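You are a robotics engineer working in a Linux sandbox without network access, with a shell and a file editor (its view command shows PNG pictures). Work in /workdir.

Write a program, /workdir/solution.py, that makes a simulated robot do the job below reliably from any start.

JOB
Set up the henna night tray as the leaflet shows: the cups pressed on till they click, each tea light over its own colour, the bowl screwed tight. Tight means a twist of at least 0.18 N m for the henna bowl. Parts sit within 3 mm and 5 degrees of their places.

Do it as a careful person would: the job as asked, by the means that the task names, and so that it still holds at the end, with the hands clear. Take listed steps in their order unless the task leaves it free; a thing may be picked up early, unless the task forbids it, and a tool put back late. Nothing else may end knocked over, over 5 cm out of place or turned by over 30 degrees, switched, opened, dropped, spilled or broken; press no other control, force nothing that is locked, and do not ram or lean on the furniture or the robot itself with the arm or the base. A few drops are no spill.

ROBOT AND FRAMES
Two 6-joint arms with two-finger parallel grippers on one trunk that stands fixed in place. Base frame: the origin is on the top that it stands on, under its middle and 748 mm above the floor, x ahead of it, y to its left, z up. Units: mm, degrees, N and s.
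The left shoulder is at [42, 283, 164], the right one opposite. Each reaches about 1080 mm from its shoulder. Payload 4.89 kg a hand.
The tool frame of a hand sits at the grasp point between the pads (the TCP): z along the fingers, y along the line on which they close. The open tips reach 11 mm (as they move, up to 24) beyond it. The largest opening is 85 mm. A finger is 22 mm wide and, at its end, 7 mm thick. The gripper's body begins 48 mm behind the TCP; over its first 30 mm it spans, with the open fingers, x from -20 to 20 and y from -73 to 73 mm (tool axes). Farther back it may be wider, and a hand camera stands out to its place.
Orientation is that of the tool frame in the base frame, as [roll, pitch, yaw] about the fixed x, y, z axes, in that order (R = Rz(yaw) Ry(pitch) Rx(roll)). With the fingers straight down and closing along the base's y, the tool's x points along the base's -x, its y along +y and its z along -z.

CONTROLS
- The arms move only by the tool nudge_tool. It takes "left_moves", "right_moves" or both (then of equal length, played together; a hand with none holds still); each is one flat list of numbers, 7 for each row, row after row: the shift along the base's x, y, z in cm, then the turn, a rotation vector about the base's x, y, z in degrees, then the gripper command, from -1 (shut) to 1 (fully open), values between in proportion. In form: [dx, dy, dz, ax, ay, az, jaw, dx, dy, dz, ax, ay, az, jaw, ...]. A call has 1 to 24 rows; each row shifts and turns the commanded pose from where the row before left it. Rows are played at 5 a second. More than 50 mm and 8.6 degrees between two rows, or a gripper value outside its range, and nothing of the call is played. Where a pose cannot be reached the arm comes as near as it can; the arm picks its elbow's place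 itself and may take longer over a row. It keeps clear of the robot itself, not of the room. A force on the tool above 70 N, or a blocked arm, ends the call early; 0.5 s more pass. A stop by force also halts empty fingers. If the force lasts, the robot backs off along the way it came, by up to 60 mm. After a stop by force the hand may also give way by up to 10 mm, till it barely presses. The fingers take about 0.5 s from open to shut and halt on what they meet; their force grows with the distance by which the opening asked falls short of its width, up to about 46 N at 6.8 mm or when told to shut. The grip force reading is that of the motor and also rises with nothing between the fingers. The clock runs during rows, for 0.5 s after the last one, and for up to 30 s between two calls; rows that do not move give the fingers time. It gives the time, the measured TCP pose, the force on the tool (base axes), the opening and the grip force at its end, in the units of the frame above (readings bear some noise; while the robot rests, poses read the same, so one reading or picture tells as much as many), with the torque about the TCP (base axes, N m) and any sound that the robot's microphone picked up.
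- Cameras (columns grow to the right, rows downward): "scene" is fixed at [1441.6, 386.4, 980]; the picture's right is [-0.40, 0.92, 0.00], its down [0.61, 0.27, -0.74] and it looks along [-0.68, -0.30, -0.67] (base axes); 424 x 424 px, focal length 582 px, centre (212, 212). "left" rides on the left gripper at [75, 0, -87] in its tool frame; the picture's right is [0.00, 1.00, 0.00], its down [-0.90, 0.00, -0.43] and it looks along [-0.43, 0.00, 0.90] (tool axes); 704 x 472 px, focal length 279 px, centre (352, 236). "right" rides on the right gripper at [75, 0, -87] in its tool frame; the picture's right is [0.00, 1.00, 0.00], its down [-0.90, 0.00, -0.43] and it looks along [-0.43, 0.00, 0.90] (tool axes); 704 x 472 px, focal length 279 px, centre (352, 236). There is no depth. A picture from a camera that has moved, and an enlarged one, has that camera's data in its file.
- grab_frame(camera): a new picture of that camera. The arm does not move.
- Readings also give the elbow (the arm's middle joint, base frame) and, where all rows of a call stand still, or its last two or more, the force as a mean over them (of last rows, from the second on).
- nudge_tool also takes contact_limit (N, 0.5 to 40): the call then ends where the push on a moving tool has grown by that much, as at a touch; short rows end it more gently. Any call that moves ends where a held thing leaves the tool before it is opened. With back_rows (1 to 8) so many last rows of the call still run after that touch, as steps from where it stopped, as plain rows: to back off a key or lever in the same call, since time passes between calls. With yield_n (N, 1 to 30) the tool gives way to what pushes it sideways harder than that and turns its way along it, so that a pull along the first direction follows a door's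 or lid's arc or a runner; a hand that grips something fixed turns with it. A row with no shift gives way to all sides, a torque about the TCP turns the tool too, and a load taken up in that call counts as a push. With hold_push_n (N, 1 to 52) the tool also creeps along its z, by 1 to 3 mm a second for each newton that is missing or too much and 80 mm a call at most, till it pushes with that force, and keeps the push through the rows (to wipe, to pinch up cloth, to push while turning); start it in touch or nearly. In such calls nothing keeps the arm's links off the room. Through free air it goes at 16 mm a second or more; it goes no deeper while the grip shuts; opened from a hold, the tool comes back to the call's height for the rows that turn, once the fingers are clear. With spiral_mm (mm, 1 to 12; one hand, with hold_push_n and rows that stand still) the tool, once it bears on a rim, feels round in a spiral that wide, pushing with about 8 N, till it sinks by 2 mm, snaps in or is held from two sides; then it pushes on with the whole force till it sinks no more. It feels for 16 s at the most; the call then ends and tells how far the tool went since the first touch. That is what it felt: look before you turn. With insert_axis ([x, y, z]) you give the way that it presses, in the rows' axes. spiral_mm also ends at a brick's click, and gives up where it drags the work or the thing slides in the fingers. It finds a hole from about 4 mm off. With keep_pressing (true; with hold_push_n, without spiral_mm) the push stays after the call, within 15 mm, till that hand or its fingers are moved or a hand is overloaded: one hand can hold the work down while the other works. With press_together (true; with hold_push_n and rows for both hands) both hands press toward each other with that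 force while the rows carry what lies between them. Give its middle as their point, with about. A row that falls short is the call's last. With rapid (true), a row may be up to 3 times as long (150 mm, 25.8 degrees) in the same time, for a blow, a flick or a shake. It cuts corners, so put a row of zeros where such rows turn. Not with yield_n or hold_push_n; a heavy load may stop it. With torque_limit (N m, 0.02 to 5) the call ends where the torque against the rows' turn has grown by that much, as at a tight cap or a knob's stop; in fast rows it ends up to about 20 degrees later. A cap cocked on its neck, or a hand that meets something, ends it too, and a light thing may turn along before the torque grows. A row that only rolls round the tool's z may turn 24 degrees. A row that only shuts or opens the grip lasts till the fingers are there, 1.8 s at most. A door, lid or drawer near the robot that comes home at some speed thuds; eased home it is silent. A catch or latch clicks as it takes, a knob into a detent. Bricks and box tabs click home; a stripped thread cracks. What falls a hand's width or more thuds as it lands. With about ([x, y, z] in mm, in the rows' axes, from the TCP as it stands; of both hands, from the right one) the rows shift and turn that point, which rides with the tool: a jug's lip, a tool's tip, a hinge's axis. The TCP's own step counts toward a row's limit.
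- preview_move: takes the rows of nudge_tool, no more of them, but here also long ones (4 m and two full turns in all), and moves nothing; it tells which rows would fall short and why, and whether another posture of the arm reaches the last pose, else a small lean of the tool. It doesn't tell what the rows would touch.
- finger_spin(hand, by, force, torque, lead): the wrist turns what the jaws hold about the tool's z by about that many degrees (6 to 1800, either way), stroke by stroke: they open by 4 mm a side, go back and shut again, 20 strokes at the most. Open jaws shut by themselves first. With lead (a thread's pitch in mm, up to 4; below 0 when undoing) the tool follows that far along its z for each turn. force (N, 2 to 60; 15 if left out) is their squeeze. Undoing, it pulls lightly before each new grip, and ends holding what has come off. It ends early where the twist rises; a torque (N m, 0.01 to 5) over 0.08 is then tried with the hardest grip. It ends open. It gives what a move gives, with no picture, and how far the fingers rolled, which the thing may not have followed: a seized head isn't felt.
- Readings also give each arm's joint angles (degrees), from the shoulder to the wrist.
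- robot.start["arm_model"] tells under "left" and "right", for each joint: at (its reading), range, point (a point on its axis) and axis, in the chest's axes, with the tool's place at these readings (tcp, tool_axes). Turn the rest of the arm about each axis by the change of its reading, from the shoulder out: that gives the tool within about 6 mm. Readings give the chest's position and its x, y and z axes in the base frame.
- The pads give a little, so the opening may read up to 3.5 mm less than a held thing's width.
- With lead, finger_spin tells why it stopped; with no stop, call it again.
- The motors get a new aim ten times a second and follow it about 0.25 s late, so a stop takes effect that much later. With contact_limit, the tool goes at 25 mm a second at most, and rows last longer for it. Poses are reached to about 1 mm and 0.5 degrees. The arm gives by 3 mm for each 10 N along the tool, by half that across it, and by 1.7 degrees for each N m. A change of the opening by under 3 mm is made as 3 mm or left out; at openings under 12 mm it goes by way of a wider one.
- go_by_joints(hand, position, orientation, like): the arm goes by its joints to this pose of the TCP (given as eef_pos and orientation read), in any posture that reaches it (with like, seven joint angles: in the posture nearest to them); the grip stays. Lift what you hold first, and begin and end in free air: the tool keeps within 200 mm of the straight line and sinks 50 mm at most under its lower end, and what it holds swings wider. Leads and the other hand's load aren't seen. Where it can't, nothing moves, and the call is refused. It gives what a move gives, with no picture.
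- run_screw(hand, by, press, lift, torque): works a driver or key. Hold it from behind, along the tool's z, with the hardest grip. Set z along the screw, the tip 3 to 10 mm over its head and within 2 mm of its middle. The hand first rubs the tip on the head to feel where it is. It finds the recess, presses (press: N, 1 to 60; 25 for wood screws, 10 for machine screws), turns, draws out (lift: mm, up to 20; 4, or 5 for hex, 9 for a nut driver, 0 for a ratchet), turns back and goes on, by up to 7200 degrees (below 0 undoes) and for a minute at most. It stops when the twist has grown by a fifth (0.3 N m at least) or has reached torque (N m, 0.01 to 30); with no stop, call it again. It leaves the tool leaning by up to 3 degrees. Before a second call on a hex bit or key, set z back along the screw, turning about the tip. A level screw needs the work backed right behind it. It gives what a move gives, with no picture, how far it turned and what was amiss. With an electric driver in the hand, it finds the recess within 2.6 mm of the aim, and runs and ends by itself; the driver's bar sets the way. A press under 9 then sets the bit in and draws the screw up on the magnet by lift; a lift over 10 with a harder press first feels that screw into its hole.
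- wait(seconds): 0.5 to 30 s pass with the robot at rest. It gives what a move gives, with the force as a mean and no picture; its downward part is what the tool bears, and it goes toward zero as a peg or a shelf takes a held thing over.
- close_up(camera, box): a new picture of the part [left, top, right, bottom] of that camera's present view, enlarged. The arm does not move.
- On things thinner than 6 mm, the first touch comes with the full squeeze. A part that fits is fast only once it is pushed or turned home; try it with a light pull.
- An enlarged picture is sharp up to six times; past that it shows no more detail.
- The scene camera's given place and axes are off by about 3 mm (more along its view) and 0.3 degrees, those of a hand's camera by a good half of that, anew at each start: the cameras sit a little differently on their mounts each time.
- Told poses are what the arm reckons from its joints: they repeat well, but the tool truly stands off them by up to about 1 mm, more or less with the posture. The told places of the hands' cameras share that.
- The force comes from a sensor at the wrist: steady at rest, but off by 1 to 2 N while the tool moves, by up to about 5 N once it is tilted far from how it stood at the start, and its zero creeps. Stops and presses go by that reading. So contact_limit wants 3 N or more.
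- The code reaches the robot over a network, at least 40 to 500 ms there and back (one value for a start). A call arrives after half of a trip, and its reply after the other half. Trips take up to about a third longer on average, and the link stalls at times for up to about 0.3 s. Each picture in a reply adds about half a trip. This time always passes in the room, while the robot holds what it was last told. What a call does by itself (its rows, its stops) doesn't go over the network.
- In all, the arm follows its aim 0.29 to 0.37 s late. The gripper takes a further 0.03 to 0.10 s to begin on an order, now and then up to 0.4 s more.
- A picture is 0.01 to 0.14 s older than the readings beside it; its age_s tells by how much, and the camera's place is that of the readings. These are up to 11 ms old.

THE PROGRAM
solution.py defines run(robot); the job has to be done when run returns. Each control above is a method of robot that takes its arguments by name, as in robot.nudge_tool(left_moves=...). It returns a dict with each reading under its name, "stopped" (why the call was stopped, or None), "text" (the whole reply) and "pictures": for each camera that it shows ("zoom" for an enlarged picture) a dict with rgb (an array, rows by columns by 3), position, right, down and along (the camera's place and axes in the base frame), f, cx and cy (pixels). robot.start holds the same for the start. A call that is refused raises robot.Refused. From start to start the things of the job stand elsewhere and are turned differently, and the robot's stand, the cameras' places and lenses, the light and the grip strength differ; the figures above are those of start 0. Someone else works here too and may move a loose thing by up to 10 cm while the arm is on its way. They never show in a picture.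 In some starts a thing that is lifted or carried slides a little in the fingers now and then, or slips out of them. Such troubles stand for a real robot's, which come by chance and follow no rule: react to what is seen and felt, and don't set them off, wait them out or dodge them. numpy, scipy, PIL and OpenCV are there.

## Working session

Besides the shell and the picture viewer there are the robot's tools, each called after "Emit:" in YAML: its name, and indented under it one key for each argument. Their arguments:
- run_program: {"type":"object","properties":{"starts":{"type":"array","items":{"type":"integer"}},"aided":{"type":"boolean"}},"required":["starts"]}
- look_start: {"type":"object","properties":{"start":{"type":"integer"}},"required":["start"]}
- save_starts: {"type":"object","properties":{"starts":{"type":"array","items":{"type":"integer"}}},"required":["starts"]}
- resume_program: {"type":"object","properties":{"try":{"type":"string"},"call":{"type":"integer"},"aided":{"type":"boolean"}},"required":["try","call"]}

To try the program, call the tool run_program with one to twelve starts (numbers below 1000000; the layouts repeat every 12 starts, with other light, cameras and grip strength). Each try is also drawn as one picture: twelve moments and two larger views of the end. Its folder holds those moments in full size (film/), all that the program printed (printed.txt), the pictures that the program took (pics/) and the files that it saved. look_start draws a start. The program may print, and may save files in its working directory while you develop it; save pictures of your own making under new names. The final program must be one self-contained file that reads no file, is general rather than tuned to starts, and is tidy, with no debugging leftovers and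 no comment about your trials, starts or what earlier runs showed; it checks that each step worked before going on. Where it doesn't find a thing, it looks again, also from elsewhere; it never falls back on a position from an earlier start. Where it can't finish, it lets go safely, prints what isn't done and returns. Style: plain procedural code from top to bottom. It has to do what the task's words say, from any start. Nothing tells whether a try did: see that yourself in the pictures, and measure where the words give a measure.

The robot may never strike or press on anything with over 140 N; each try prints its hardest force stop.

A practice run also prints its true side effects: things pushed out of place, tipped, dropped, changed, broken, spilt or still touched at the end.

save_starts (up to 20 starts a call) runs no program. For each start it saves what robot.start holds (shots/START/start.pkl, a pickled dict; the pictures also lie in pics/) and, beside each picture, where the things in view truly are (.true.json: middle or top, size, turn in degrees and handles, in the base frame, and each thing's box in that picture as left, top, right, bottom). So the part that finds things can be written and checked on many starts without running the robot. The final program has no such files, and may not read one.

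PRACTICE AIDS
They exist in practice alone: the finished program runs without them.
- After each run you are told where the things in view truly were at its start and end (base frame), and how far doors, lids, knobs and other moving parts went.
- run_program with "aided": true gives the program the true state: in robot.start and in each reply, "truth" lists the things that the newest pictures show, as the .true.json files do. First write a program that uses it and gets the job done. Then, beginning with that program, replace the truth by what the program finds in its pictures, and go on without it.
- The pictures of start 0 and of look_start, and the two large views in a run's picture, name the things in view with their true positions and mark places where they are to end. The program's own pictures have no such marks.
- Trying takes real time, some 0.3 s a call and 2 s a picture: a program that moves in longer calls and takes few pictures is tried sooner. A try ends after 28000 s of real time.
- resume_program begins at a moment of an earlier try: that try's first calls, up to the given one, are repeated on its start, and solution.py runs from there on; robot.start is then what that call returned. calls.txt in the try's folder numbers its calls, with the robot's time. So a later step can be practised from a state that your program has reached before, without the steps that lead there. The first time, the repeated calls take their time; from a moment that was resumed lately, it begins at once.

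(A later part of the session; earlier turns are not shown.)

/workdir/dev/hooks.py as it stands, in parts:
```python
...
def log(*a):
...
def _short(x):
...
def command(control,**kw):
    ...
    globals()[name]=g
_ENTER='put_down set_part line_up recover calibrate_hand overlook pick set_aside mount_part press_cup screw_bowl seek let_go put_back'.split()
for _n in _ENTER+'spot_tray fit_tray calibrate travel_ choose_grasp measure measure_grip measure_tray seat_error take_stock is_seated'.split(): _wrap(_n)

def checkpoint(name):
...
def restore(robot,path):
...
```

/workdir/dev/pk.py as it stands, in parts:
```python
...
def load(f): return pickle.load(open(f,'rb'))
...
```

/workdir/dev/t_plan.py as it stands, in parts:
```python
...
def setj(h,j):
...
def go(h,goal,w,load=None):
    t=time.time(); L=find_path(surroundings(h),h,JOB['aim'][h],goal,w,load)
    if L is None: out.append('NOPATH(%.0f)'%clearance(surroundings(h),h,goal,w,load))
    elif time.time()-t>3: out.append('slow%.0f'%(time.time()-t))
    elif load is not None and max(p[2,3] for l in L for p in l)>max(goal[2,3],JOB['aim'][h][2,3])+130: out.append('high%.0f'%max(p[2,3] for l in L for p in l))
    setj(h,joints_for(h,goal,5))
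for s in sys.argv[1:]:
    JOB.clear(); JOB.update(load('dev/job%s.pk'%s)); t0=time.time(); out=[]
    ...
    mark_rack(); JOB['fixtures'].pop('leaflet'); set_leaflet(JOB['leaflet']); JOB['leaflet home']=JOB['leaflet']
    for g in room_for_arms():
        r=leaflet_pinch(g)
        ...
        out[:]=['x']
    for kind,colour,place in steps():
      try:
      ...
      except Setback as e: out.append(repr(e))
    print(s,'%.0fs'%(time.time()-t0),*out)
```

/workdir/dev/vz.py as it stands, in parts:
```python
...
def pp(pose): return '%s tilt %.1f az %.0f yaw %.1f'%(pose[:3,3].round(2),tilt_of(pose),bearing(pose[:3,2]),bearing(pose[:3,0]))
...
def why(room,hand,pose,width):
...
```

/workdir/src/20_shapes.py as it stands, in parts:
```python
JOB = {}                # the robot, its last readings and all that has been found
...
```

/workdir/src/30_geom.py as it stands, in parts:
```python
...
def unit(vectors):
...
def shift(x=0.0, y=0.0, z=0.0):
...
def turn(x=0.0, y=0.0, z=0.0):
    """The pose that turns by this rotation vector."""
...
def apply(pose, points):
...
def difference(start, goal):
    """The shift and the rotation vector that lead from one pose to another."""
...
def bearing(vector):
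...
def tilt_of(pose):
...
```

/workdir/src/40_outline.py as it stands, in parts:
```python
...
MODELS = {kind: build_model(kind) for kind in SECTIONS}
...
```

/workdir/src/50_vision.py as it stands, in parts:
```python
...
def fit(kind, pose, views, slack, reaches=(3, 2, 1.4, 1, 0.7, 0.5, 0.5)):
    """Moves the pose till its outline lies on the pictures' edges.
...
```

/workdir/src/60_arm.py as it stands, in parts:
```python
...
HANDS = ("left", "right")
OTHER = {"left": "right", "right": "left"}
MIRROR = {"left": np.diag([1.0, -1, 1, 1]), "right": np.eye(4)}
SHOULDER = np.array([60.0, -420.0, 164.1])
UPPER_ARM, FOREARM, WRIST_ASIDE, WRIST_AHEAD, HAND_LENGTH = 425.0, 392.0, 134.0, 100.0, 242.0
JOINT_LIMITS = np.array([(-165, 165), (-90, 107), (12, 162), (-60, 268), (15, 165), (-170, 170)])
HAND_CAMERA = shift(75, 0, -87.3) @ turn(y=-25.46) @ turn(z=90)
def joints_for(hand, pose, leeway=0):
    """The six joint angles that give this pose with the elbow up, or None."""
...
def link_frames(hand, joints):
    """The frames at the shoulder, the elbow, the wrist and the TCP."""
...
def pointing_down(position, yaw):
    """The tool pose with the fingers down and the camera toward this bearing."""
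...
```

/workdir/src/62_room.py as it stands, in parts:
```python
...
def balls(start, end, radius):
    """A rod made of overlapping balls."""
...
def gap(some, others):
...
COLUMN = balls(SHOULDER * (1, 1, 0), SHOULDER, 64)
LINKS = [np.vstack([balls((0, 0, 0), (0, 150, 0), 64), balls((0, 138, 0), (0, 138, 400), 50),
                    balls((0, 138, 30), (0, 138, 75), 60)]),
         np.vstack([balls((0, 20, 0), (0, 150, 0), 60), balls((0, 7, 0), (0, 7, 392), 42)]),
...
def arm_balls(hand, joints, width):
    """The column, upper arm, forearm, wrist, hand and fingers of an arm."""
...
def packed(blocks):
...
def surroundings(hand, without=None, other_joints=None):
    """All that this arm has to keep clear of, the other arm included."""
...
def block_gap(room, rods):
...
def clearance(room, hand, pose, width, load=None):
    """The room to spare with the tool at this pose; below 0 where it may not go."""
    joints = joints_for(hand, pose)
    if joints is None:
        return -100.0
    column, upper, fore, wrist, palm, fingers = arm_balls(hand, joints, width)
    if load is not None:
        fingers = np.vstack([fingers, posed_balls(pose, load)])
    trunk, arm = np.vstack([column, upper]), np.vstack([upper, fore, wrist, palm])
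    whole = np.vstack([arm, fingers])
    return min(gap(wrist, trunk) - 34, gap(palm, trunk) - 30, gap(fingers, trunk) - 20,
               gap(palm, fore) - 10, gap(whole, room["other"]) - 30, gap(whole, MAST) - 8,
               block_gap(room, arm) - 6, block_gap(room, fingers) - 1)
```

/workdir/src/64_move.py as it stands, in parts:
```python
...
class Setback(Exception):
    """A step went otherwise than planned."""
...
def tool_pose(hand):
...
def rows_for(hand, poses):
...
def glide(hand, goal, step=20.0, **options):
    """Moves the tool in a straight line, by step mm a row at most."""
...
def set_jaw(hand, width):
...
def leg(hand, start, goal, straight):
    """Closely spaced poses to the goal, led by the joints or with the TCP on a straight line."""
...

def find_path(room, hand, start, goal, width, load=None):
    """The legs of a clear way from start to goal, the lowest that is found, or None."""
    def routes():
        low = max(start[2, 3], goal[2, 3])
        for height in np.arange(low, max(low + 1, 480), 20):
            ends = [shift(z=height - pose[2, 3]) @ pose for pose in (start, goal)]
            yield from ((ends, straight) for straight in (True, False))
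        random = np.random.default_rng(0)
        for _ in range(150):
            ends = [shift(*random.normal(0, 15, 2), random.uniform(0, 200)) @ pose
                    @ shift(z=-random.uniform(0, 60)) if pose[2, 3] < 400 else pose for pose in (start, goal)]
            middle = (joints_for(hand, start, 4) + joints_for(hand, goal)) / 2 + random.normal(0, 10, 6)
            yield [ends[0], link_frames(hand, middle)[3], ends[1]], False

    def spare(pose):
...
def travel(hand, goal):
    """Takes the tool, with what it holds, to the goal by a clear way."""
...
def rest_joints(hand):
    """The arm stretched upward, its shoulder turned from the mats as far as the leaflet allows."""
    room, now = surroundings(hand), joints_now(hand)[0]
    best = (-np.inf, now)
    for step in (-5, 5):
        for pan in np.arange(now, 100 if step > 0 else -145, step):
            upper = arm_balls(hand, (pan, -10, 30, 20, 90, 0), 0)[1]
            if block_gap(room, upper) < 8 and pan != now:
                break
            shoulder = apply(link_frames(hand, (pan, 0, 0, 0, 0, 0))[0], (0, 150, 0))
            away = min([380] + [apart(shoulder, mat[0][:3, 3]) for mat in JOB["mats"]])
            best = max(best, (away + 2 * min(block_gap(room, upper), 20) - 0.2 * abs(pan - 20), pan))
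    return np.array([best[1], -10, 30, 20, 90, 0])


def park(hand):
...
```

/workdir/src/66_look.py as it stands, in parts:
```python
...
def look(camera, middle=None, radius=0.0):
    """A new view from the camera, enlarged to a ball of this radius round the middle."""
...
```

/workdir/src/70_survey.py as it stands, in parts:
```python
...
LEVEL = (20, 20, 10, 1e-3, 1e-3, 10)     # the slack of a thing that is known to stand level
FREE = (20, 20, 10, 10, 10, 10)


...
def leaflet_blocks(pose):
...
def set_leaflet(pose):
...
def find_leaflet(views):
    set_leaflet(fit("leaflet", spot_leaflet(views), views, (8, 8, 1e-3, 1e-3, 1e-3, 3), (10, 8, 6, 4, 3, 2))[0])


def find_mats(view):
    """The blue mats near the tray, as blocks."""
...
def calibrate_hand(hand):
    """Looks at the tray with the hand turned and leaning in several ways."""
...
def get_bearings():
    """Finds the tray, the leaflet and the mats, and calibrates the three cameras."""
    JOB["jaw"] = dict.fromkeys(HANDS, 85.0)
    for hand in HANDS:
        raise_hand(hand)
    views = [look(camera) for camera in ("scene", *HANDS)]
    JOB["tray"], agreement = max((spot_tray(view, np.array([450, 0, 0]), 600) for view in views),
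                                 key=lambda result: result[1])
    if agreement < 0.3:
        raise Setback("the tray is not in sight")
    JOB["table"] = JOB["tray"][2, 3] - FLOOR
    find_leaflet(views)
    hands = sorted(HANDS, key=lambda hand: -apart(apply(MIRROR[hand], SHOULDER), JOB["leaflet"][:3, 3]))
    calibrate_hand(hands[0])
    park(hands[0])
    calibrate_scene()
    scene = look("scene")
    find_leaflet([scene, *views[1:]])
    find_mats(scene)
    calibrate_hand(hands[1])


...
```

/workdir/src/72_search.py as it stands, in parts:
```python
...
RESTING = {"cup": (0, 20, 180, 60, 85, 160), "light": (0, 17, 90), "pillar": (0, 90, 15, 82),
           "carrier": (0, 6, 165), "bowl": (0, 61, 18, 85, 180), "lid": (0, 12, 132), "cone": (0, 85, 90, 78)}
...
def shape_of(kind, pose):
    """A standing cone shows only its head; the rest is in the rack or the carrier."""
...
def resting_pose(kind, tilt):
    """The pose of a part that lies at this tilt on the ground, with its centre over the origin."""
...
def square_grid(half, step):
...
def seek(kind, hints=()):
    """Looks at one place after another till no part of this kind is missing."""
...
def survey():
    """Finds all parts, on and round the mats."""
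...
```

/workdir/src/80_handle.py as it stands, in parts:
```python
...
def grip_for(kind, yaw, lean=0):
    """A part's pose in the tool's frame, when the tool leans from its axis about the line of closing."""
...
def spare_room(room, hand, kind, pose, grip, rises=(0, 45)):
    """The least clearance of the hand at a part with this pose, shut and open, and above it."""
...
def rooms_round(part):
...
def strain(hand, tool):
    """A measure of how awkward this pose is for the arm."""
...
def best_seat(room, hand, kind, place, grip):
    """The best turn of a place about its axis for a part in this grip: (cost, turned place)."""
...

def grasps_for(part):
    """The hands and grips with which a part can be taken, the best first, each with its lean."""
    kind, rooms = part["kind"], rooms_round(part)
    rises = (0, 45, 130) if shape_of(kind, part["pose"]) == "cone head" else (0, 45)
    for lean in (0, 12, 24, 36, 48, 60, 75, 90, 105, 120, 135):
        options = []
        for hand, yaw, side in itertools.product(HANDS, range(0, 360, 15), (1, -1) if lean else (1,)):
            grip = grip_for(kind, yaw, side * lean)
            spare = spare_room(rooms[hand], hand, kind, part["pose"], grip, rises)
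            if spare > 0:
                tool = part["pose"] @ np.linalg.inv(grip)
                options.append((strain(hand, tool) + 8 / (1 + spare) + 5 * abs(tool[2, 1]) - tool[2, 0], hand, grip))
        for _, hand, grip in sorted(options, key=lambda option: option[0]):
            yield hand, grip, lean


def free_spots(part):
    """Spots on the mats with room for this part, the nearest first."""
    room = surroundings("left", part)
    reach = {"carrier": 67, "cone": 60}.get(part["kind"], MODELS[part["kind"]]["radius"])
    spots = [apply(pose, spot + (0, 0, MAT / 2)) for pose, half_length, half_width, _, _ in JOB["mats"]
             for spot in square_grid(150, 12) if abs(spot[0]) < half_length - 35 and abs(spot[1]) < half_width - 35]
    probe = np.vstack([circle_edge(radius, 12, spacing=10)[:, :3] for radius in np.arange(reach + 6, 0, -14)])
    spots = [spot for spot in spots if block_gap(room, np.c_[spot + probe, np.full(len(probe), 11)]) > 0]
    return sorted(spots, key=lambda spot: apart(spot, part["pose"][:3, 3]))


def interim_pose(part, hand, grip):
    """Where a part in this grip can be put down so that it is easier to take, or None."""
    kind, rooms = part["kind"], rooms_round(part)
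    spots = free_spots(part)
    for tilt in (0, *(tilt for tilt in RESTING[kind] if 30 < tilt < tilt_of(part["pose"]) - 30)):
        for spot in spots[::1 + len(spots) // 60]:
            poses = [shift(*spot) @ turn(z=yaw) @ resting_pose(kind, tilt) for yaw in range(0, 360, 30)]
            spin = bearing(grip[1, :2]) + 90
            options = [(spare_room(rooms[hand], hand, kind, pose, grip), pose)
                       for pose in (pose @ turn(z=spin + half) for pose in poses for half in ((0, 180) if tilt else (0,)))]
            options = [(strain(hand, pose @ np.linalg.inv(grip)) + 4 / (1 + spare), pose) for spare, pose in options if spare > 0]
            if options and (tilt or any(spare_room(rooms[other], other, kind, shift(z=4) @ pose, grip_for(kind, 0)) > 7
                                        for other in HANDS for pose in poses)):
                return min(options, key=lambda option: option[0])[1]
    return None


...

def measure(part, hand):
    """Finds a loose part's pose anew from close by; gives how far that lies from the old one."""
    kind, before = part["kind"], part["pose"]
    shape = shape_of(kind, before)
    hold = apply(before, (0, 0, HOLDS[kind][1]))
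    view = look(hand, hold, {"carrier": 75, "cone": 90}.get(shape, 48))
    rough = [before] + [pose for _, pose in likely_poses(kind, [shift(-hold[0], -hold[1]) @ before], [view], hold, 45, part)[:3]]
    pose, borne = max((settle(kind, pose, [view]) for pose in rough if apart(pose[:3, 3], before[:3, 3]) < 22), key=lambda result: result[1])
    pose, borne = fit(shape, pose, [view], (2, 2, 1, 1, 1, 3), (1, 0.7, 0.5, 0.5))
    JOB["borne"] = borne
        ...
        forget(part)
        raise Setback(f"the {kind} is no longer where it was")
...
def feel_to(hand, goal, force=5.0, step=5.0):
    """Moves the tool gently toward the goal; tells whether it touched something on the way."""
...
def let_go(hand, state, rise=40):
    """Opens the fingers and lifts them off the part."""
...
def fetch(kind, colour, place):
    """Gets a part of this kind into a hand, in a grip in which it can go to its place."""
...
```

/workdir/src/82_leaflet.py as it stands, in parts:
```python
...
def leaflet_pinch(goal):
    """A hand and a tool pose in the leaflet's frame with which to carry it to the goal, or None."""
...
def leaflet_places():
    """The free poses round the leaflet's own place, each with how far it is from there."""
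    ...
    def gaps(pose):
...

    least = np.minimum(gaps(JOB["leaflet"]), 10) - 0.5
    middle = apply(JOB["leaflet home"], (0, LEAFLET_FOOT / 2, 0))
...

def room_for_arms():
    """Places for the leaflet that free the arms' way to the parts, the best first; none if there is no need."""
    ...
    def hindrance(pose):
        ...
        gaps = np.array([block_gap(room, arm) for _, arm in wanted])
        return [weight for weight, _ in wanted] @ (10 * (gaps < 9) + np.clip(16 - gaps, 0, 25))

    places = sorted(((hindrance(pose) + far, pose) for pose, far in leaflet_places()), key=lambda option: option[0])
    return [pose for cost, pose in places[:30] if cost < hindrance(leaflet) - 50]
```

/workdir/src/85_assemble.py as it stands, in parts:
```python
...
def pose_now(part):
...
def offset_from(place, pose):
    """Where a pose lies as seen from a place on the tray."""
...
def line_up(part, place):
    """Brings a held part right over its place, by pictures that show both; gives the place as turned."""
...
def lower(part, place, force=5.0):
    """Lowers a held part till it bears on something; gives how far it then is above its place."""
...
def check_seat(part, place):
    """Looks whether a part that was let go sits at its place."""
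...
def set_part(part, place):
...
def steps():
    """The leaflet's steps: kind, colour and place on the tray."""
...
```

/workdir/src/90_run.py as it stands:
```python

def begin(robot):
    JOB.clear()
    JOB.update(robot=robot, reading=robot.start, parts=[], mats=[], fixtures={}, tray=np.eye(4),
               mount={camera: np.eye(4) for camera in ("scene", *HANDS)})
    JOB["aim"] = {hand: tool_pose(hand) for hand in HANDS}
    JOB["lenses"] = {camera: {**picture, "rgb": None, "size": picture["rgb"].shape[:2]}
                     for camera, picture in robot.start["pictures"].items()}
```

```bash
cd /workdir && python3 - <<'E'
p='/workdir/src/62_room.py'
s=open(p).read()
s=s.replace("balls((0, 0, 0), (0, 150, 0), 64), balls((0, 138, 0), (0, 138, 400), 50),\n                    balls((0, 138, 30), (0, 138, 75), 60)]","balls((0, 0, 0), (0, 156, 0), 61), balls((0, 138, 0), (0, 138, 400), 50),\n                    balls((0, 138, 80), (0, 138, 105), 51)]")
s=s.replace("""    trunk, arm = np.vstack([column, upper]), np.vstack([upper, fore, wrist, palm])
    whole = np.vstack([arm, fingers])""","""    trunk, arm = np.vstack([column, upper]), np.vstack([fore, wrist, palm])
    whole = np.vstack([upper, arm, fingers])""")
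s=s.replace("gap(wrist, trunk) - 34, gap(palm, trunk) - 30, gap(fingers, trunk) - 20,","gap(wrist, trunk) - 38, gap(palm, trunk) - 34, gap(fingers, trunk) - 22,")
s=s.replace("block_gap(room, arm) - 6, block_gap(room, fingers) - 1)","block_gap(room, upper), block_gap(room, arm) - 6, block_gap(room, fingers) - 1)")
open(p,'w').write(s)
p='/workdir/src/64_move.py'
s=open(p).read()
s=s.replace("""        for _ in range(150):
            ends = [shift(*random.normal(0, 15, 2), random.uniform(0, 200)) @ pose
                    @ shift(z=-random.uniform(0, 60)) if pose[2, 3] < 400 else pose for pose in (start, goal)]
            middle = (joints_for(hand, start, 4) + joints_for(hand, goal)) / 2 + random.normal(0, 10, 6)
            yield [ends[0], link_frames(hand, middle)[3], ends[1]], False
""","""        for scope in np.linspace(0.2, 1, 200):
            ends = [shift(*random.normal(0, 15 * scope, 2), random.uniform(0, 200 * scope)) @ pose
                    @ shift(z=-random.uniform(0, 60 * scope)) if pose[2, 3] < 400 else pose for pose in (start, goal)]
            middle = (joints_for(hand, start, 4) + joints_for(hand, goal)) / 2 + random.normal(0, 12 * scope, 6)
            yield [ends[0], shift(z=random.uniform(0, 150 * scope)) @ link_frames(hand, middle)[3], ends[1]], False
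""")
open(p,'w').write(s)
p='/workdir/src/80_handle.py'
s=open(p).read()
a=s.index("def grasps_for"); b=s.index("def free_spots")
s=s[:a]+'''def grasps_for(part, most=135):
    """The hands, grips and leans with which a part can be taken, the best first."""
    kind, rooms = part["kind"], rooms_round(part)
    rises = (0, 45, 75) if shape_of(kind, part["pose"]) == "cone head" else (0, 45)
    for lean in range(0, most + 1, 12):
        options = []
        for hand, yaw, side in itertools.product(HANDS, range(0, 360, 15), (1, -1) if lean else (1,)):
            grip = grip_for(kind, yaw, side * lean)
            spare = spare_room(rooms[hand], hand, kind, part["pose"], grip, rises)
            if spare > 0:
                tool = part["pose"] @ np.linalg.inv(grip)
                options.append((strain(hand, tool) + 8 / (1 + spare) + 5 * abs(tool[2, 1]) - tool[2, 0], hand, grip))
        for _, hand, grip in sorted(options, key=lambda option: option[0]):
            yield hand, grip, lean


def distinct(kind, grasps):
    """Of grasps that differ only by the turn of a round part, the first."""
    seen = set()
    for hand, grip, lean in grasps:
        if kind == "carrier" or (hand, lean, grip[0, 2] > 0.01) not in seen:
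            seen.add((hand, lean, grip[0, 2] > 0.01))
            yield hand, grip, lean


def direct_grasp(part, place):
    """A hand and a grip with which the part can go straight to its place, or None."""
    kind, rooms = part["kind"], rooms_round(part)
    return next(((hand, grip) for hand, grip, _ in distinct(kind, grasps_for(part, 60 if kind == "cone" else 0))
                 if best_seat(rooms[hand], hand, kind, place, grip)[0] < np.inf), None)


'''+s[b:]
a=s.index("def interim_pose"); b=s.index("def measure(")
s=s[:a]+'''def interim_pose(part, place, hand, grip, lean):
    """Where a part in this grip can be put down so that it is easier to take, or None."""
    kind, room, now = part["kind"], rooms_round(part)[hand], part["pose"]
    spots = free_spots(part)
    for tilt in (0, *(tilt for tilt in RESTING[kind] if 30 < tilt < min(tilt_of(now) + 10, 100))):
        for spot in spots[::1 + len(spots) // 40]:
            poses = [shift(*spot) @ turn(z=yaw) @ resting_pose(kind, tilt) @ turn(z=half - bearing(grip[1]))
                     for yaw in range(0, 360, 30) for half in ((90, -90) if tilt else (0,))]
            spares = [spare_room(room, hand, kind, pose, grip) for pose in poses]
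            options = [(strain(hand, pose @ np.linalg.inv(grip)) + 4 / spare, pose)
                       for pose, spare in zip(poses, spares) if spare > 0]
            for _, pose in sorted(options, key=lambda option: option[0])[:6 if tilt else 1]:
                part["pose"] = pose
                better = next(grasps_for(part, min(lean - 12, 48)), None) if tilt else direct_grasp(part, place)
                part["pose"] = now
                if better:
                    return pose
    return None


def choose_grasp(part, place):
    """A hand and a grip for the part, and a pose to put it down at first if that grip won't do."""
    direct = direct_grasp(part, place)
    if direct:
        return *direct, None
    for hand, grip, lean in distinct(part["kind"], grasps_for(part)):
        interim = interim_pose(part, place, hand, grip, lean)
        if interim is not None:
            return hand, grip, interim
    raise Setback(f"the {part['kind']} cannot be taken where it lies")


'''+s[b:]
open(p,'w').write(s)
p='/workdir/src/82_leaflet.py'
s=open(p).read()
s=s.replace('gaps(JOB["leaflet"]), 10) - 0.5','gaps(JOB["leaflet"]), 6) - 0.5').replace("(10 * (gaps < 9) + np.clip(16 - gaps, 0, 25))","(20 * (gaps < 3) + np.clip(12 - gaps, 0, 9))").replace("hindrance(leaflet) - 50","hindrance(leaflet) - 150").replace("LIMIT","45")
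open(p,'w').write(s)
E
./par dev/t_plan.py | sed -E 's/ (cu|li|pi|ca|bo|co):([lr])( |$)/ \2\3/g; s/ (cu|li|pi|ca|bo|co):([lr])( |$)/\2\3/g'
```

```text
0 13s LEAF l [ 12. -12.   3.] ll ll ll ll ll bo:r(12>[694. 197.]) rl ll ll
1 12s LEAF l [ 18.   0. -12.] ll rl rr rr ll Setback('the bowl cannot be taken where it lies') rl ll l
14 16s LEAF r [30. 30.  9.] rr rr rr r li:r(12>[ 717. -163.]) lr rr rr rr r
4 20s LEAF l [12. -6.  6.] ll ll ll ll ll bo:r(84>[703. 185.]) bo:r(48>[695. 194.]) rl ll ll
5 13s ll ll ll ll ll rl ll ll
6 14s LEAF l [ 12. -36. -12.] ll rr rr rr ll bo:r(36>[472. 340.]) high408 lr rl ll
7 14s LEAF l [ 36. -18.  -6.] rl ll ll ll pi:l(12>[607. 278.]) rr bo:r(12>[668. 238.]) rl ll ll
8 13s ll ll ll l li:l(24>[ 206. -324.]) lr lr NOPATH(34) ll ll l
21 13s LEAF l [42. 12. -3.] rl ll ll l li:l(12>[ 153. -279.]) ll ll ll ll l
10 15s LEAF l [18. 30.  0.] lr rr rr rr ll lr ll ll
11 29s l slow4 r cu:l(12>[ 634. -281.]) l cu:l(12>[ 585. -317.]) ll rl slow3 li:l(12>[ 706. -200.]) lr rr rr rr l
15 14s LEAF r [12.  0. -6.] ll lr rl rr ll lr rl ll
```

```bash
cd /workdir && python3 - <<'E'
p='/workdir/src/82_leaflet.py'
s=open(p).read()
s=s.replace("square_grid(45, 6), range(-21, 22, 3)","square_grid(81, 6), range(-24, 25, 3)").replace("np.linalg.norm(offset) < 45 and","np.linalg.norm(offset) < 80 and")
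a=s.index("def room_for_arms")
s=s[:a]+'''def slide_leaflet(goals):
    """Carries the leaflet, by its top edge, to the first goal that a hand can take it to."""
    for goal in goals[:12]:
        choice = leaflet_pinch(goal)
        if choice:
            break
    else:
        return False
    hand, pinch = choice
    park(OTHER[hand])
    JOB["jaw"][hand] = 45.0
    travel(hand, JOB["leaflet"] @ pinch @ shift(z=-50))
    if measure_leaflet(hand) > 8:
        raise Setback("the leaflet is no longer where it was")
    if feel_to(hand, JOB["leaflet"] @ pinch):
        raise Setback("the fingers met something on their way to the leaflet")
    set_jaw(hand, 0)
    glide(hand, shift(z=2) @ JOB["aim"][hand], 2)
    feel_to(hand, shift(z=2) @ goal @ pinch, 6, 4)
    glide(hand, shift(z=-2) @ JOB["aim"][hand], 2)
    set_jaw(hand, 45)
    reached = tool_pose(hand) @ np.linalg.inv(pinch)
    set_leaflet(shift(*reached[:2, 3], JOB["table"]) @ turn(z=bearing(reached[:3, 0])))
    glide(hand, JOB["aim"][hand] @ shift(z=-50), 12)
    measure_leaflet(hand)
    return True


def measure_leaflet(hand):
    """Finds the leaflet's pose anew; gives how far that lies from the old one."""
    before, views = JOB["leaflet"], [look("scene", apply(JOB["leaflet"], (0, 75, 130)), 330), look(hand)]
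    pose, borne = fit("leaflet", before, views, ON_TABLE, (8, 6, 4, 3, 2, 2))
    JOB["borne"] = borne
    if borne > 0.3:
        set_leaflet(pose)
    else:
        find_leaflet(views)
    return np.abs(apply(JOB["leaflet"] - before, MODELS["leaflet"]["edges"][:, :3])).max()


def make_room(part):
    """Slides the leaflet aside if that gives a better grasp of the part; tells whether it did."""
    def arm_at(part, grasp):
        hand, grip, _ = grasp
        return np.vstack(arm_balls(hand, joints_for(hand, part["pose"] @ np.linalg.inv(grip)), 85)[1:5])

    def cost(pose):
        room = packed(leaflet_blocks(pose).values())
        gaps = np.array([block_gap(room, arm) for arm in wanted + later])
        leans = [grasp[2] + max(12 - spare, 0) for grasp, spare in zip(grasps, gaps) if spare > 4]
        return 3 * min(leans, default=np.inf) + 3 * np.clip(8 - gaps[len(wanted):], 0, 6).sum()

    leaflet, lean = JOB["leaflet"], next(grasps_for(part), (None, None, 108))[2]
    set_leaflet(shift(z=-1000))
    grasps = list(distinct(part["kind"], grasps_for(part, lean - 12)))
    wanted = [arm_at(part, grasp) for grasp in grasps]
    later = [arm_at(other, grasp) for other in JOB["parts"] if other["state"] == "loose"
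             for grasp in itertools.islice(grasps_for(other, 0), 1)]
    set_leaflet(leaflet)
    options = [(cost(pose) + far, pose) for pose, far in leaflet_places()] if grasps else []
    return slide_leaflet([pose for price, pose in sorted(options, key=lambda option: option[0]) if price < np.inf])


def put_leaflet_back():
    if np.abs(difference(JOB["leaflet home"], JOB["leaflet"])).max() > 8:
        slide_leaflet([pose for pose, _ in sorted(leaflet_places(), key=lambda place: place[1])])
'''
open(p,'w').write(s)
p='/workdir/src/70_survey.py'
s=open(p).read()
s=s.replace("(8, 8, 1e-3, 1e-3, 1e-3, 3), (10","ON_TABLE, (10").replace("FREE = (20, 20, 10, 10, 10, 10)\n","ON_TABLE = (8, 8, 1e-3, 1e-3, 1e-3, 3)\nFREE = (20, 20, 10, 10, 10, 10)\n")
s=s.replace("""    scene = look("scene")
    find_leaflet([scene, *views[1:]])
    find_mats(scene)
    calibrate_hand(hands[1])
""","""    views[0] = look("scene")
    find_mats(views[0])
    calibrate_hand(hands[1])
    find_leaflet([{**view, "eye": view["told"] @ JOB["mount"][view["camera"]]} for view in views])
    JOB["leaflet home"] = JOB["leaflet"]
""")
open(p,'w').write(s)
p='/workdir/src/80_handle.py'
s=open(p).read()
s=s.replace("""    direct = direct_grasp(part, place)
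    if direct:
""","""    direct = direct_grasp(part, place) or make_room(part) and direct_grasp(part, place)
    if direct:
""")
open(p,'w').write(s)
p='/workdir/src/64_move.py'
s=open(p).read()
s=s.replace("""            ends = [shift(z=height - pose[2, 3]) @ pose for pose in (start, goal)]
""","""            ends = [lifted(hand, pose, height) for pose in (start, goal)]
""")
s=s.replace('''def find_path(''','''def lifted(hand, pose, height):
    """The pose at this height, drawn toward the shoulder as far as it takes to stay in reach."""
    inward = unit((apply(MIRROR[hand], SHOULDER) - pose[:3, 3]) * (1, 1, 0))
    poses = [shift(*pull * inward) @ shift(z=height - pose[2, 3]) @ pose for pull in range(0, 120, 8)]
    return next((pose for pose in poses if joints_for(hand, pose) is not None), poses[0])


def find_path(''')
open(p,'w').write(s)
p='/workdir/dev/t_plan.py'
s=open(p).read()
a=s.index("    for g in room_for_arms"); b=s.index("    for kind,colour,place in steps")
s=s[:a]+s[b:]
s=s.replace("for s in sys.argv[1:]:","""def slide(goals):
    for g in goals[:12]:
        r=leaflet_pinch(g)
        if r:
            h,pinch=r; c=shift(y=98); out.append('LEAF %s %s'%(h[0],difference(JOB['leaflet home']@c,g@c)[[0,1,5]].round()))
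            go(OTHER[h],link_frames(OTHER[h],rest_joints(OTHER[h]))[3],85); go(h,JOB['leaflet']@pinch@shift(z=-50),45); set_leaflet(g); setj(h,joints_for(h,g@pinch@shift(z=-50))); return True
    if goals: out.append('NOPINCH')
vz.slide_leaflet=slide
for s in sys.argv[1:]:""").replace("    print(s,","    put_leaflet_back()\n    print(s,")
open(p,'w').write(s)
E
cat > plan <<'E'
./par dev/t_plan.py | sed -E 's/ (cu|li|pi|ca|bo|co):([lr])( |$)/ \2\3/g; s/ (cu|li|pi|ca|bo|co):([lr])( |$)/\2\3/g'
E
chmod +x plan; ./plan
```

```text
0 24s ll ll ll ll pi:r(12>[597. 287.]) rr bo:r(12>[694. 197.]) rl ll l co:r(12>None)
1 36s ll rl rr rr LEAF l [ 18.   0. -12.] ll LEAF r [ 30. -60.  -9.] l NOPATH(11) NOPATH(9) rl ll l LEAF l [  0. -36.   0.]
14 31s rl l LEAF r [30. 24.  3.] rr rr li:l(12>[ 717. -163.]) lr rr rr rr r LEAF r [0. 0. 0.]
4 38s ll ll ll ll LEAF l [12. -6.  6.] ll bo:r(84>[703. 185.]) bo:r(48>[695. 194.]) rl ll ll LEAF l [0. 0. 0.]
5 6s ll ll ll ll ll rl ll ll
6 20s lr rr rr rr LEAF l [ 12.  -6. -12.] ll bo:r(36>[455. 411.]) lr rl ll LEAF l [0. 0. 0.]
7 25s rl ll ll ll pi:r(12>[607. 278.]) rr bo:r(12>[668. 238.]) rl rr r co:r(12>None)
8 11s ll ll ll l li:l(24>[ 206. -324.]) lr lr NOPATH(34) ll ll l
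21 20s rl ll ll l li:l(12>[ 153. -279.]) ll l LEAF l [24.  0.  0.] ll ll ll LEAF l [18. -6.  0.]
10 21s ll LEAF l [-0.  0. 18.] rr rr rr ll lr ll ll LEAF l [0. 0. 0.]
11 39s lr cu:l(12>[ 634. -281.]) l cu:l(12>[ 585. -317.]) ll rl li:l(12>[ 706. -200.]) lr rr rr rr l
15 19s ll lr rl rr ll LEAF r [ 6. -6. -6.] lr rl ll LEAF r [0. 0. 0.]
```

```bash
cd /workdir && python3 - <<'E'
p='/workdir/src/64_move.py'
s=open(p).read()
s=s.replace("""    best = (-np.inf, now)
""","""    best, home = (-np.inf, now), packed(leaflet_blocks(JOB.get("leaflet home", JOB["leaflet"])).values())
""").replace("min(block_gap(room, upper), 20) - 0.2","min(block_gap(room, upper), block_gap(home, upper), 20) - 0.2")
open(p,'w').write(s)
p='/workdir/dev/t_plan.py'
s=open(p).read()
s=s.replace("    if L is None: out.append(","""    if L is None and os.environ.get('DBG'):
        st=JOB['aim'][h]; print(h,pp(st),pp(goal),joints_for(h,st),joints_for(h,goal)); R=surroundings(h)
        for H in (max(st[2,3],goal[2,3])+20,300):
            S=[st,lifted(h,st,H),lifted(h,goal,H),goal]
            for a,b in zip(S,S[1:]):
                l=leg(h,a,b,a is st or b is goal); print(H,l and min((why(R,h,p,w),pp(p)) for p in l))
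    if L is None: out.append(""")
open(p,'w').write(s)
E
DBG=1 ./py dev/t_plan.py 1 8 | cut -c1-250
```

```text
left [172.16 243.75 709.  ] tilt 180.0 az -22 yaw 162.4 [609.21 515.7   71.38] tilt 119.5 az -107 yaw -105.1 [ 17.63 -10.    30.    20.    90.    -0.  ] [-37.27  41.12  81.57  67.46  59.6   20.41]
729.0028023782645 ((55.6, 'pf'), '[172.16 243.75 729.  ] tilt 180.0 az -15 yaw 162.4')
729.0028023782645 None
729.0028023782645 None
300 ((31.9, 'fing'), '[172.16 243.75 300.  ] tilt 180.0 az -16 yaw 162.4')
300 ((-10.9, 'up'), '[571.53 441.06 329.58] tilt 126.2 az -115 yaw -121.6')
300 ((-1.5, 'up'), '[609.21 515.7  285.71] tilt 119.5 az -107 yaw -105.1')
left [609.21 515.7   40.38] tilt 119.5 az -107 yaw -105.1 [462.17  58.24 144.57] tilt 180.0 az -133 yaw 179.6 [-37.27  43.5   82.57  70.84  59.6   20.41] [ 27.63  11.34 108.36 119.7   90.    27.21]
164.56945994221496 ((1.1, 'up'), '[609.21 515.7  164.57] tilt 119.5 az -107 yaw -105.1')
164.56945994221496 ((-17.3, 'up'), '[604.93 401.78 151.08] tilt 131.8 az -124 yaw -126.0')
164.56945994221496 ((44.2, 'fing'), '[462.17  58.24 144.57] tilt 180.0 az -133 yaw 179.6')
300 ((-1.6, 'up'), '[609.21 515.7  300.  ] tilt 119.5 az -107 yaw -105.1')
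300 ((-14.7, 'up'), '[605.97 415.32 288.7 ] tilt 130.2 az -122 yaw -123.6')
300 ((44.2, 'fing'), '[462.17  58.24 144.57] tilt 180.0 az -133 yaw 179.6')
1 39s cu:l cu:l cu:r cu:l li:r li:r li:r li:r LEAF l [ 18.   0. -12.] pi:l ca:l LEAF r [ 30. -60.  -9.] bo:l NOPATH(11) NOPATH(9) li:r co:l co:l co:l co:l LEAF l [  0. -36.   0.]
right [ -87.85 -272.41  709.  ] tilt 180.0 az 94 yaw -84.8 [734.54 178.87  88.46] tilt 179.9 az 163 yaw -150.0 [ 95.15 -10.    30.    20.    90.    -0.  ] [33.03 70.71 15.48 86.11 89.91  3.04]
729.0028023782644 ((55.6, 'pf'), '[ -87.85 -272.41  729.  ] tilt 180.0 az 96 yaw -84.8')
729.0028023782644 None
729.0028023782644 None
300 ((66.2, 'pf'), '[ -87.85 -272.41  694.4 ] tilt 180.0 az 95 yaw -84.8')
300 ((20.3, 'oth'), '[191.52  99.89 454.97] tilt 179.9 az -168 yaw -119.9')
300 ((34.3, 'fing'), '[734.54 178.87  88.46] tilt 179.9 az 163 yaw -150.0')
8 12s cu:l cu:l cu:l cu:l li:l li:l li:l li:l(24>[ 206. -324.]) li:l pi:r ca:l bo:r NOPATH(34) li:l co:l co:l co:l co:l
```

```bash
cd /workdir && python3 - <<'E'
p='/workdir/src/64_move.py'
s=open(p).read()
s=s.replace("""        low = max(start[2, 3], goal[2, 3])
        for height in np.arange(low, max(low + 1, 480), 20):
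            ends = [lifted(hand, pose, height) for pose in (start, goal)]
""","""        low = np.clip(max(start[2, 3], goal[2, 3]), JOB["table"] + (130 if load is None else 0), 260)
        for height in np.arange(low, 600, 15):
            ends = [lifted(hand, pose, max(height, pose[2, 3])) for pose in (start, goal)]
""").replace("if joints_for(hand, pose) is not None), poses[0])","if joints_for(hand, pose, 4 * (pose is poses[0] and height == low)) is not None), poses[0])" if 0 else "if joints_for(hand, pose) is not None), poses[0])")
open(p,'w').write(s)
p='/workdir/src/60_arm.py'
s=open(p).read()
s=s.replace("(12, 162)","(20, 162)")
open(p,'w').write(s)
p='/workdir/src/82_leaflet.py'
s=open(p).read()
s=s.replace("""        hand, grip, _ = grasp
        return np.vstack(arm_balls(hand, joints_for(hand, part["pose"] @ np.linalg.inv(grip)), 85)[1:5])
""","""        hand, grip, _ = grasp
        first = joints_for(hand, part["pose"] @ np.linalg.inv(grip))
        last = joints_for(hand, pointing_down(apply(JOB["tray"], (0, 0, 100)), 180))
        swept = [arm_balls(hand, joints, 85)[1] for joints in np.linspace(first, first if last is None else last, 8)]
        return np.vstack(swept + arm_balls(hand, first, 85)[2:5])
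""").replace("if spare > 4]","if spare > 3]")
open(p,'w').write(s)
E
./plan
cat > src/90_run.py.new <<'E'


def recover():
    for hand in HANDS:
        if JOB["aim"][hand][2, 3] < 300:
            glide(hand, shift(z=30) @ JOB["aim"][hand], 10)
E
cat > dev/exp_main.py <<'E'
def run(robot):
    try:
        if 'CK' in globals(): restore(robot,CK); todo=steps()[FROM:TO]
        else:
            begin(robot); get_bearings(); survey(); todo=steps()
            for p in JOB['parts']: log(_short(p),p['merit'])
            command('wait',seconds=0.5); checkpoint('0')
        for i,(kind,colour,place) in enumerate(todo,globals().get('FROM',0)):
            for attempt in range(2):
                try:
                    seek(kind); part=fetch(kind,colour,place); set_part(part,place); break
                except Setback as e:
                    print(i,e)
                    if attempt: raise
            command('wait',seconds=0.5); checkpoint(str(i+1))
    except Exception as e:
        log(_tb.format_exc()); print(repr(e))
E
rm src/90_run.py.new; sed -i "s/_ENTER='put_down/_ENTER='make_room put_leaflet_back put_down/; s/ take_stock / take_stock measure_leaflet /" dev/hooks.py; ./mk dev/hooks.py dev/exp_main.py
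```

```text
0 22s ll ll ll ll pi:r(12>[597. 287.]) rr bo:r(24>[694. 197.]) rl ll l co:r(12>None)
1 29s ll rl rr rr LEAF l [ 18.   0. -12.] ll LEAF r [ 24. -60. -21.] lr ll ll LEAF r [  0. -36.   0.]
14 30s rl l LEAF r [30. 24.  3.] rr rr li:l(12>[ 717. -163.]) lr rr rr rr r LEAF r [0. 0. 0.]
4 42s ll ll ll ll LEAF l [12. -6.  6.] ll bo:r(84>[703. 185.]) bo:r(48>[695. 194.]) rl ll ll LEAF l [0. 0. 0.]
5 6s ll ll ll ll ll rl ll ll
6 24s lr rr rr rr LEAF l [ 12.  -6. -12.] ll bo:r(36>[455. 411.]) lr rl ll LEAF l [0. 0. 0.]
7 20s rl ll ll ll pi:r(12>[607. 278.]) rr bo:r(12>[668. 238.]) rl rr r co:r(12>None)
8 23s ll ll ll l li:l(24>[ 206. -324.]) lr l LEAF l [ 18. -30.   0.] ll ll ll LEAF r [ 18. -24.   0.]
21 20s rl ll ll l li:l(12>[ 153. -279.]) ll l LEAF l [24.  0.  0.] ll ll ll LEAF l [18. -6.  0.]
10 21s ll LEAF l [-0.  0. 18.] rr rr rr ll lr ll ll LEAF l [0. 0. 0.]
11 37s lr cu:l(12>[ 641. -255.]) l cu:l(24>[ 533. -303.]) ll rl li:l(12>[ 706. -200.]) lr rr rr rr l
15 22s ll lr rl rr ll LEAF r [ 6. -6. -6.] lr rl ll LEAF r [0. 0. 0.]
1716 solution.py
```

Emit:
run_program:
  starts: [15]
  aided: true

```text
start 15: the program ran to its end; ended at 216 s after 77 calls; force stops 0; side effects: none; picture: runs/010_start15/film.png
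truly, at the start (base frame, mm): henna tray middle [484.0, 24.0, 40.0], turned 90.0 degrees; turned pillar middle [479.0, 399.0, 32.0], turned 88.0 degrees; cone carrier middle [545.0, 281.0, 10.0], turned 118.0 degrees; domed lid middle [583.0, -172.0, 20.0], turned -76.0 degrees; bridal henna cone middle [394.0, 247.0, 61.0], turned 88.0 degrees; tea light middle [535.0, -251.0, 9.0], turned -89.0 degrees; bridal henna cone middle [396.0, 297.0, 61.0], turned 88.0 degrees; tea light middle [603.0, -357.0, 9.0], turned 46.0 degrees; bridal henna cone middle [397.0, 347.0, 61.0], turned 88.0 degrees; tea light middle [592.0, -280.0, 9.0], turned -33.0 degrees; bridal henna cone middle [399.0, 397.0, 61.0], turned 88.0 degrees; tea light middle [459.0, -182.0, 9.0], turned 88.0 degrees; henna bowl middle [604.0, 389.0, 21.0], turned -2.0 degrees; candle cup middle [376.0, -335.0, 13.0], turned -2.0 degrees; candle cup middle [364.0, -259.0, 13.0], turned -120.0 degrees; candle cup middle [341.0, -183.0, 13.0], turned 84.0 degrees
truly, at the end (base frame, mm): henna tray middle [484.0, 24.0, 40.0], turned 90.0 degrees; turned pillar middle [479.0, 399.0, 32.0], turned 88.0 degrees; cone carrier middle [545.0, 281.0, 10.0], turned 118.0 degrees; domed lid middle [583.0, -172.0, 20.0], turned -76.0 degrees; bridal henna cone middle [394.0, 247.0, 61.0], turned 88.0 degrees; tea light middle [535.0, -251.0, 9.0], turned -89.0 degrees; bridal henna cone middle [396.0, 297.0, 61.0], turned 88.0 degrees; tea light middle [603.0, -357.0, 9.0], turned 46.0 degrees; bridal henna cone middle [397.0, 347.0, 61.0], turned 88.0 degrees; tea light middle [592.0, -280.0, 9.0], turned -33.0 degrees; bridal henna cone middle [399.0, 397.0, 61.0], turned 88.0 degrees; tea light middle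 [459.0, -182.0, 9.0], turned 88.0 degrees; henna bowl middle [604.0, 389.0, 21.0], turned -2.0 degrees; candle cup middle [430.0, -327.0, 13.0], turned -4.0 degrees; candle cup middle [554.0, 93.0, 12.0], turned -136.0 degrees; candle cup middle [553.0, -46.0, 12.0], turned -173.0 degrees
2 the fingers met something on their way to the cup
2 the cup is no longer where it was
Setback('the cup is no longer where it was')
```

```bash
cd /workdir && cat > lg <<'E'
#!/bin/bash
# lg RUN START FROMCALL TOCALL
f=$(ls -d /workdir/runs/$(printf %03d $1)_start$2*)/log.txt
awk -v a=$3 -v b=$4 '{n=substr($1,2)+0} !/^\[/{n=m} {m=n} n>=a&&n<=b' $f | sed -E 's/ [0-9]+s r[0-9]+\]/]/; s/   \. nudge_//; s/contact_limit/cl/; s/, /,/g; s/stopped in row/row/; s/\(<([a-z]+) +[a-z]* ?(held|loose)[^>]*>/(\1/' | tr -d "'" | cut -c1-${5:-260}
E
chmod +x lg; ./lg 10 15 40 55; echo; ./lg 10 15 70 80
```

```text
[40 v19]  r 22  [168.7,-240.6,709.0] [-180.0,-0.1,-161.4] F [0.3,0.3,-0.2] Mz 0.0 w 85.2 0.0 
[41 v19]  l 21  [341.0,-183.8,81.5] [179.8,0.0,120.1] F [-0.5,-1.6,0.9] Mz 0.0 w 66.5 0.0 
[42 v20] = measure (cup,left) -> 0.72 borne 0.92 
[43 v20]  l 10 {cl: 5.0} [340.9,-183.7,35.5] [-179.7,0.0,120.1] F [-0.1,-1.0,0.5] Mz 0.0 w 66.5 0.2 
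[44 v21] = measure (cup,left) -> 0.31 borne 0.90 
[45 v21]  l 1  [340.9,-183.7,35.8] [-179.7,0.0,120.1] F [-0.3,-0.9,0.9] Mz 0.0 w 48.0 41.5 
[46 v21]  l 2  [341.0,-183.8,49.7] [-179.7,0.1,120.1] F [-0.5,-0.9,-1.0] Mz -0.01 w 48.0 41.2 
[46 v21] > set_part (cup,[69.3,69.3,0.0] t0.0/0 y0.0)
[46 v21] > line_up (cup,[69.3,69.3,0.0] t0.0/0 y0.0)
[47 v21]  l 19  [552.2,-45.1,54.7] [-179.9,-0.1,-135.5] F [0.3,-1.5,-0.3] Mz 0.0 w 48.0 41.5 
[48 v22] = measure_tray (v22) -> None borne 0.68 [483.8,24.4,-1.2] t0.0/37 y-90.4
[48 v22] = measure_grip (cup,v22) -> None borne 0.89 [0.4,0.4,34.6] t179.7/-111 y120.1
[49 v22]  l 2  [552.4,-44.9,45.5] [-179.8,-0.1,-135.5] F [-0.5,-0.9,0.1] Mz 0.0 w 48.0 41.1 
[49 v22] = line_up (cup,[69.3,69.3,0.0] t0.0/0 y0.0) -> [69.3,69.3,0.0] t0.0/0 y-165.0  
[50 v22]  l 3 {cl: 5.0} [553.1,-45.5,36.5] [-179.8,0.0,-135.5] F [0.1,-1.1,-0.3] Mz 0.0 w 48.0 41.4 
[51 v22]  l 5 {cl: 5.0} [553.4,-45.5,34.2] [-179.8,0.0,-135.5] F [-0.8,-0.7,0.7] Mz 0.01 w 48.0 41.7 [row 5 (left hand): TOUCH]
[51 v22] LOWER [-0.28 -0.25  0.8 ]
[52 v22]  l 3 {hold_push_n: 48,spiral_mm: 2,insert_axis: [0,0,-1]} [553.8,-44.8,33.4] [-179.5,0.0,-136.4] F [-3.0,-1.3,7.8] Mz -0.01 w 48.0 40.8 [the left tool went since the first touch: [0.4,0.6,-0.6]]
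[52 v22] FINAL [ 0.14 -0.9   0.  ]
[52 v22] > let_go (left,set)
[53 v22]  l 1  [553.7,-44.9,33.4] [-179.5,0.1,-136.4] F [-0.1,-0.5,0.9] Mz -0.01 w 66.5 0.1 
[54 v22]  l 4  [553.9,-44.0,70.1] [-179.6,0.1,-135.4] F [-1.5,-1.1,-0.5] Mz -0.02 w 66.7 0.0 
[55 v23] = measure_tray (v23) -> None borne 0.88 [484.1,24.0,-1.3] t0.0/37 y-90.5
[55 v23] SEAT cup [ 0.17 -0.46  0.72] 0.20414569100310614 0.8983050847457628

[70 v26]  l 4  [552.4,93.8,70.7] [179.8,0.2,134.5] F [-0.2,0.1,-0.1] Mz -0.01 w 67.2 0.1 
[71 v27] = measure_tray (v27) -> None borne 0.87 [483.4,24.1,-1.1] t0.0/37 y-90.6
[71 v27] SEAT cup [-0.29 -0.16  0.9 ] 0.1291113152057945 0.8926553672316384
[72 v27]    . wait l 0 {seconds: 0.5} [552.4,93.8,70.6] [179.8,0.2,134.5] F [0.0,-0.4,0.1] Mz -0.03 w 67.2 0.1 
[72 v27] CHECKPOINT 2 call 72
[72 v27] > seek (cup)
[72 v27] = choose_grasp (cup,[-69.3,-69.3,0.0] t0.0/0 y0.0) -> (left,[-0.0,-0.0,34.0] t180.0/90 y90.0,None)  
[72 v27] > pick (cup,left,[-0.0,-0.0,34.0] t180.0/90 y90.0)
[73 v27]  l 17  [375.3,-333.6,80.9] [-179.9,-0.3,90.3] F [-0.3,-0.6,0.9] Mz -0.01 w 67.2 0.1 
[74 v28] = measure (cup,left) -> 0.60 borne 0.90 
[75 v28]  l 10 {cl: 5.0} [375.8,-335.1,41.9] [180.0,-0.3,90.3] F [-0.5,-0.3,2.9] Mz -0.02 w 67.2 0.1 [row 10 (left hand): TOUCH]
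[75 v28] !! pick Setback(the fingers met something on their way to the cup) 
[75 v28] > seek (cup)
[75 v28] = choose_grasp (cup,[-69.3,-69.3,0.0] t0.0/0 y0.0) -> (left,[-0.0,-0.0,34.0] t180.0/90 y90.0,None)  
[75 v28] > pick (cup,left,[-0.0,-0.0,34.0] t180.0/90 y90.0)
[76 v28]  l 7  [375.5,-334.7,80.3] [-179.6,0.1,89.8] F [-0.3,-0.2,0.2] Mz -0.01 w 67.2 0.1 
[77 v29] !! measure Setback(the cup is no longer where it was) 
[77 v29] Traceback (most recent call last):
  File "solution.py",line 1710,in run
    seek(kind); part=fetch(kind,colour,place); set_part(part,place); break
                     ~~~~~^^^^^^^^^^^^^^^^^^^
  File "solution.py",line 1402,in fetch
    pick(part,hand,grip)
    ~~~~^^^^^^^^^^^^^^^^^^
  File "solution.py",line 1685,in g
    try: r=f(*a,**kw)
           ~^^^^^^^^^
  File "solution.py",line 1344,in pick
    if measure(part,hand) < 4:
       ~~~~~~~^^^^^^^^^^^^
  File "solution.py",line 1685,in g
    try: r=f(*a,**kw)
           ~^^^^^^^^^
  File "solution.py",line 1317,in measure
    raise Setback(f"the {kind} is no longer where it was")
<run_path>.Setback: the cup is no longer where it was
```

```bash
cd /workdir && ./lg 10 15 66 69; sed -n 52,54p runs/010_start15/calls.txt | cut -c1-300; python3 -c "
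import pickle;print(list(pickle.load(open('runs/010_start15/ck_1.pk','rb'))[0]['reading'].keys()))"
cat > rs <<'E'
#!/bin/bash
# rs RUN START CKNAME FROM TO [extra files]  -> builds a resuming solution
cd /workdir; d=$(ls -d runs/$(printf %03d $1)_start$2*); python3 - <<P
import pickle
b=open('$d/ck_$3.pk','rb').read(); open('/tmp/ck.py','w').write('CK=%r\nFROM=$4\nTO=$5\n'%b); print('$d call',pickle.loads(b)[1])
P
shift 5; ./mk dev/hooks.py dev/exp_main.py /tmp/ck.py "$@"
E
chmod +x rs; cat > /tmp/x.py <<'E'
_sp=set_part
def set_part(part,place):
    if part['kind']!='cup': return _sp(part,place)
    hand=part['hand']; place=line_up(part,place); lower(part,place)
    for f in (10,20,30,40,50):
        r=command('nudge_tool',**rows_for(hand,[JOB['aim'][hand]]*6),hold_push_n=f); JOB['aim'][hand]=tool_pose(hand)
        log(offset_from(place,pose_now(part)),[k for k in r if not k.startswith(('left','right','chest'))])
    let_go(hand,'set'); check_seat(part,place)
E
sed -i 's/range(2):/range(4):/; s/if attempt: raise/if attempt==3: raise/' dev/exp_main.py; ./rs 10 15 2 2 12 /tmp/x.py
```

```text
[66 v26]  l 3 {cl: 5.0} [553.8,92.9,36.8] [-179.9,0.4,134.7] F [-0.6,-0.3,0.7] Mz 0.0 w 48.5 40.8 
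[67 v26]  l 5 {cl: 5.0} [553.9,92.6,34.5] [179.8,0.0,134.7] F [0.3,-0.6,1.1] Mz 0.01 w 48.5 41.9 [row 5 (left hand): TOUCH]
[67 v26] LOWER [ 0.15 -0.35  0.84]
[68 v26]  l 3 {hold_push_n: 48,spiral_mm: 2,insert_axis: [0,0,-1]} [553.4,92.6,34.4] [179.8,0.2,133.5] F [-0.1,0.0,8.2] Mz 0.0 w 48.5 42.3 [the left tool went since the first touch: [-0.7,0.2,-0.1]]
[68 v26] FINAL [-0.23 -0.54  0.74]
[68 v26] > let_go (left,set)
[69 v26]  l 1  [553.4,92.7,34.4] [179.8,0.2,133.5] F [-0.2,0.7,-0.8] Mz 0.0 w 67.2 0.0 
52 160.0 s nudge_tool
53 161.6 s nudge_tool
54 163.1 s nudge_tool
['stopped', 'text', 'time_s', 'left_eef_pos', 'left_orientation', 'left_contact_force', 'left_mean force', 'left_moment', 'left_width', 'left_finger_force', 'left_joint angles', 'left_elbow', 'right_eef_pos', 'right_orientation', 'right_contact_force', 'right_mean force', 'right_moment', 'right_width', 'right_finger_force', 'right_joint angles', 'right_elbow', 'chest position', 'chest axes', 'truth', 'pictures']
runs/010_start15 call 72
1727 solution.py
```

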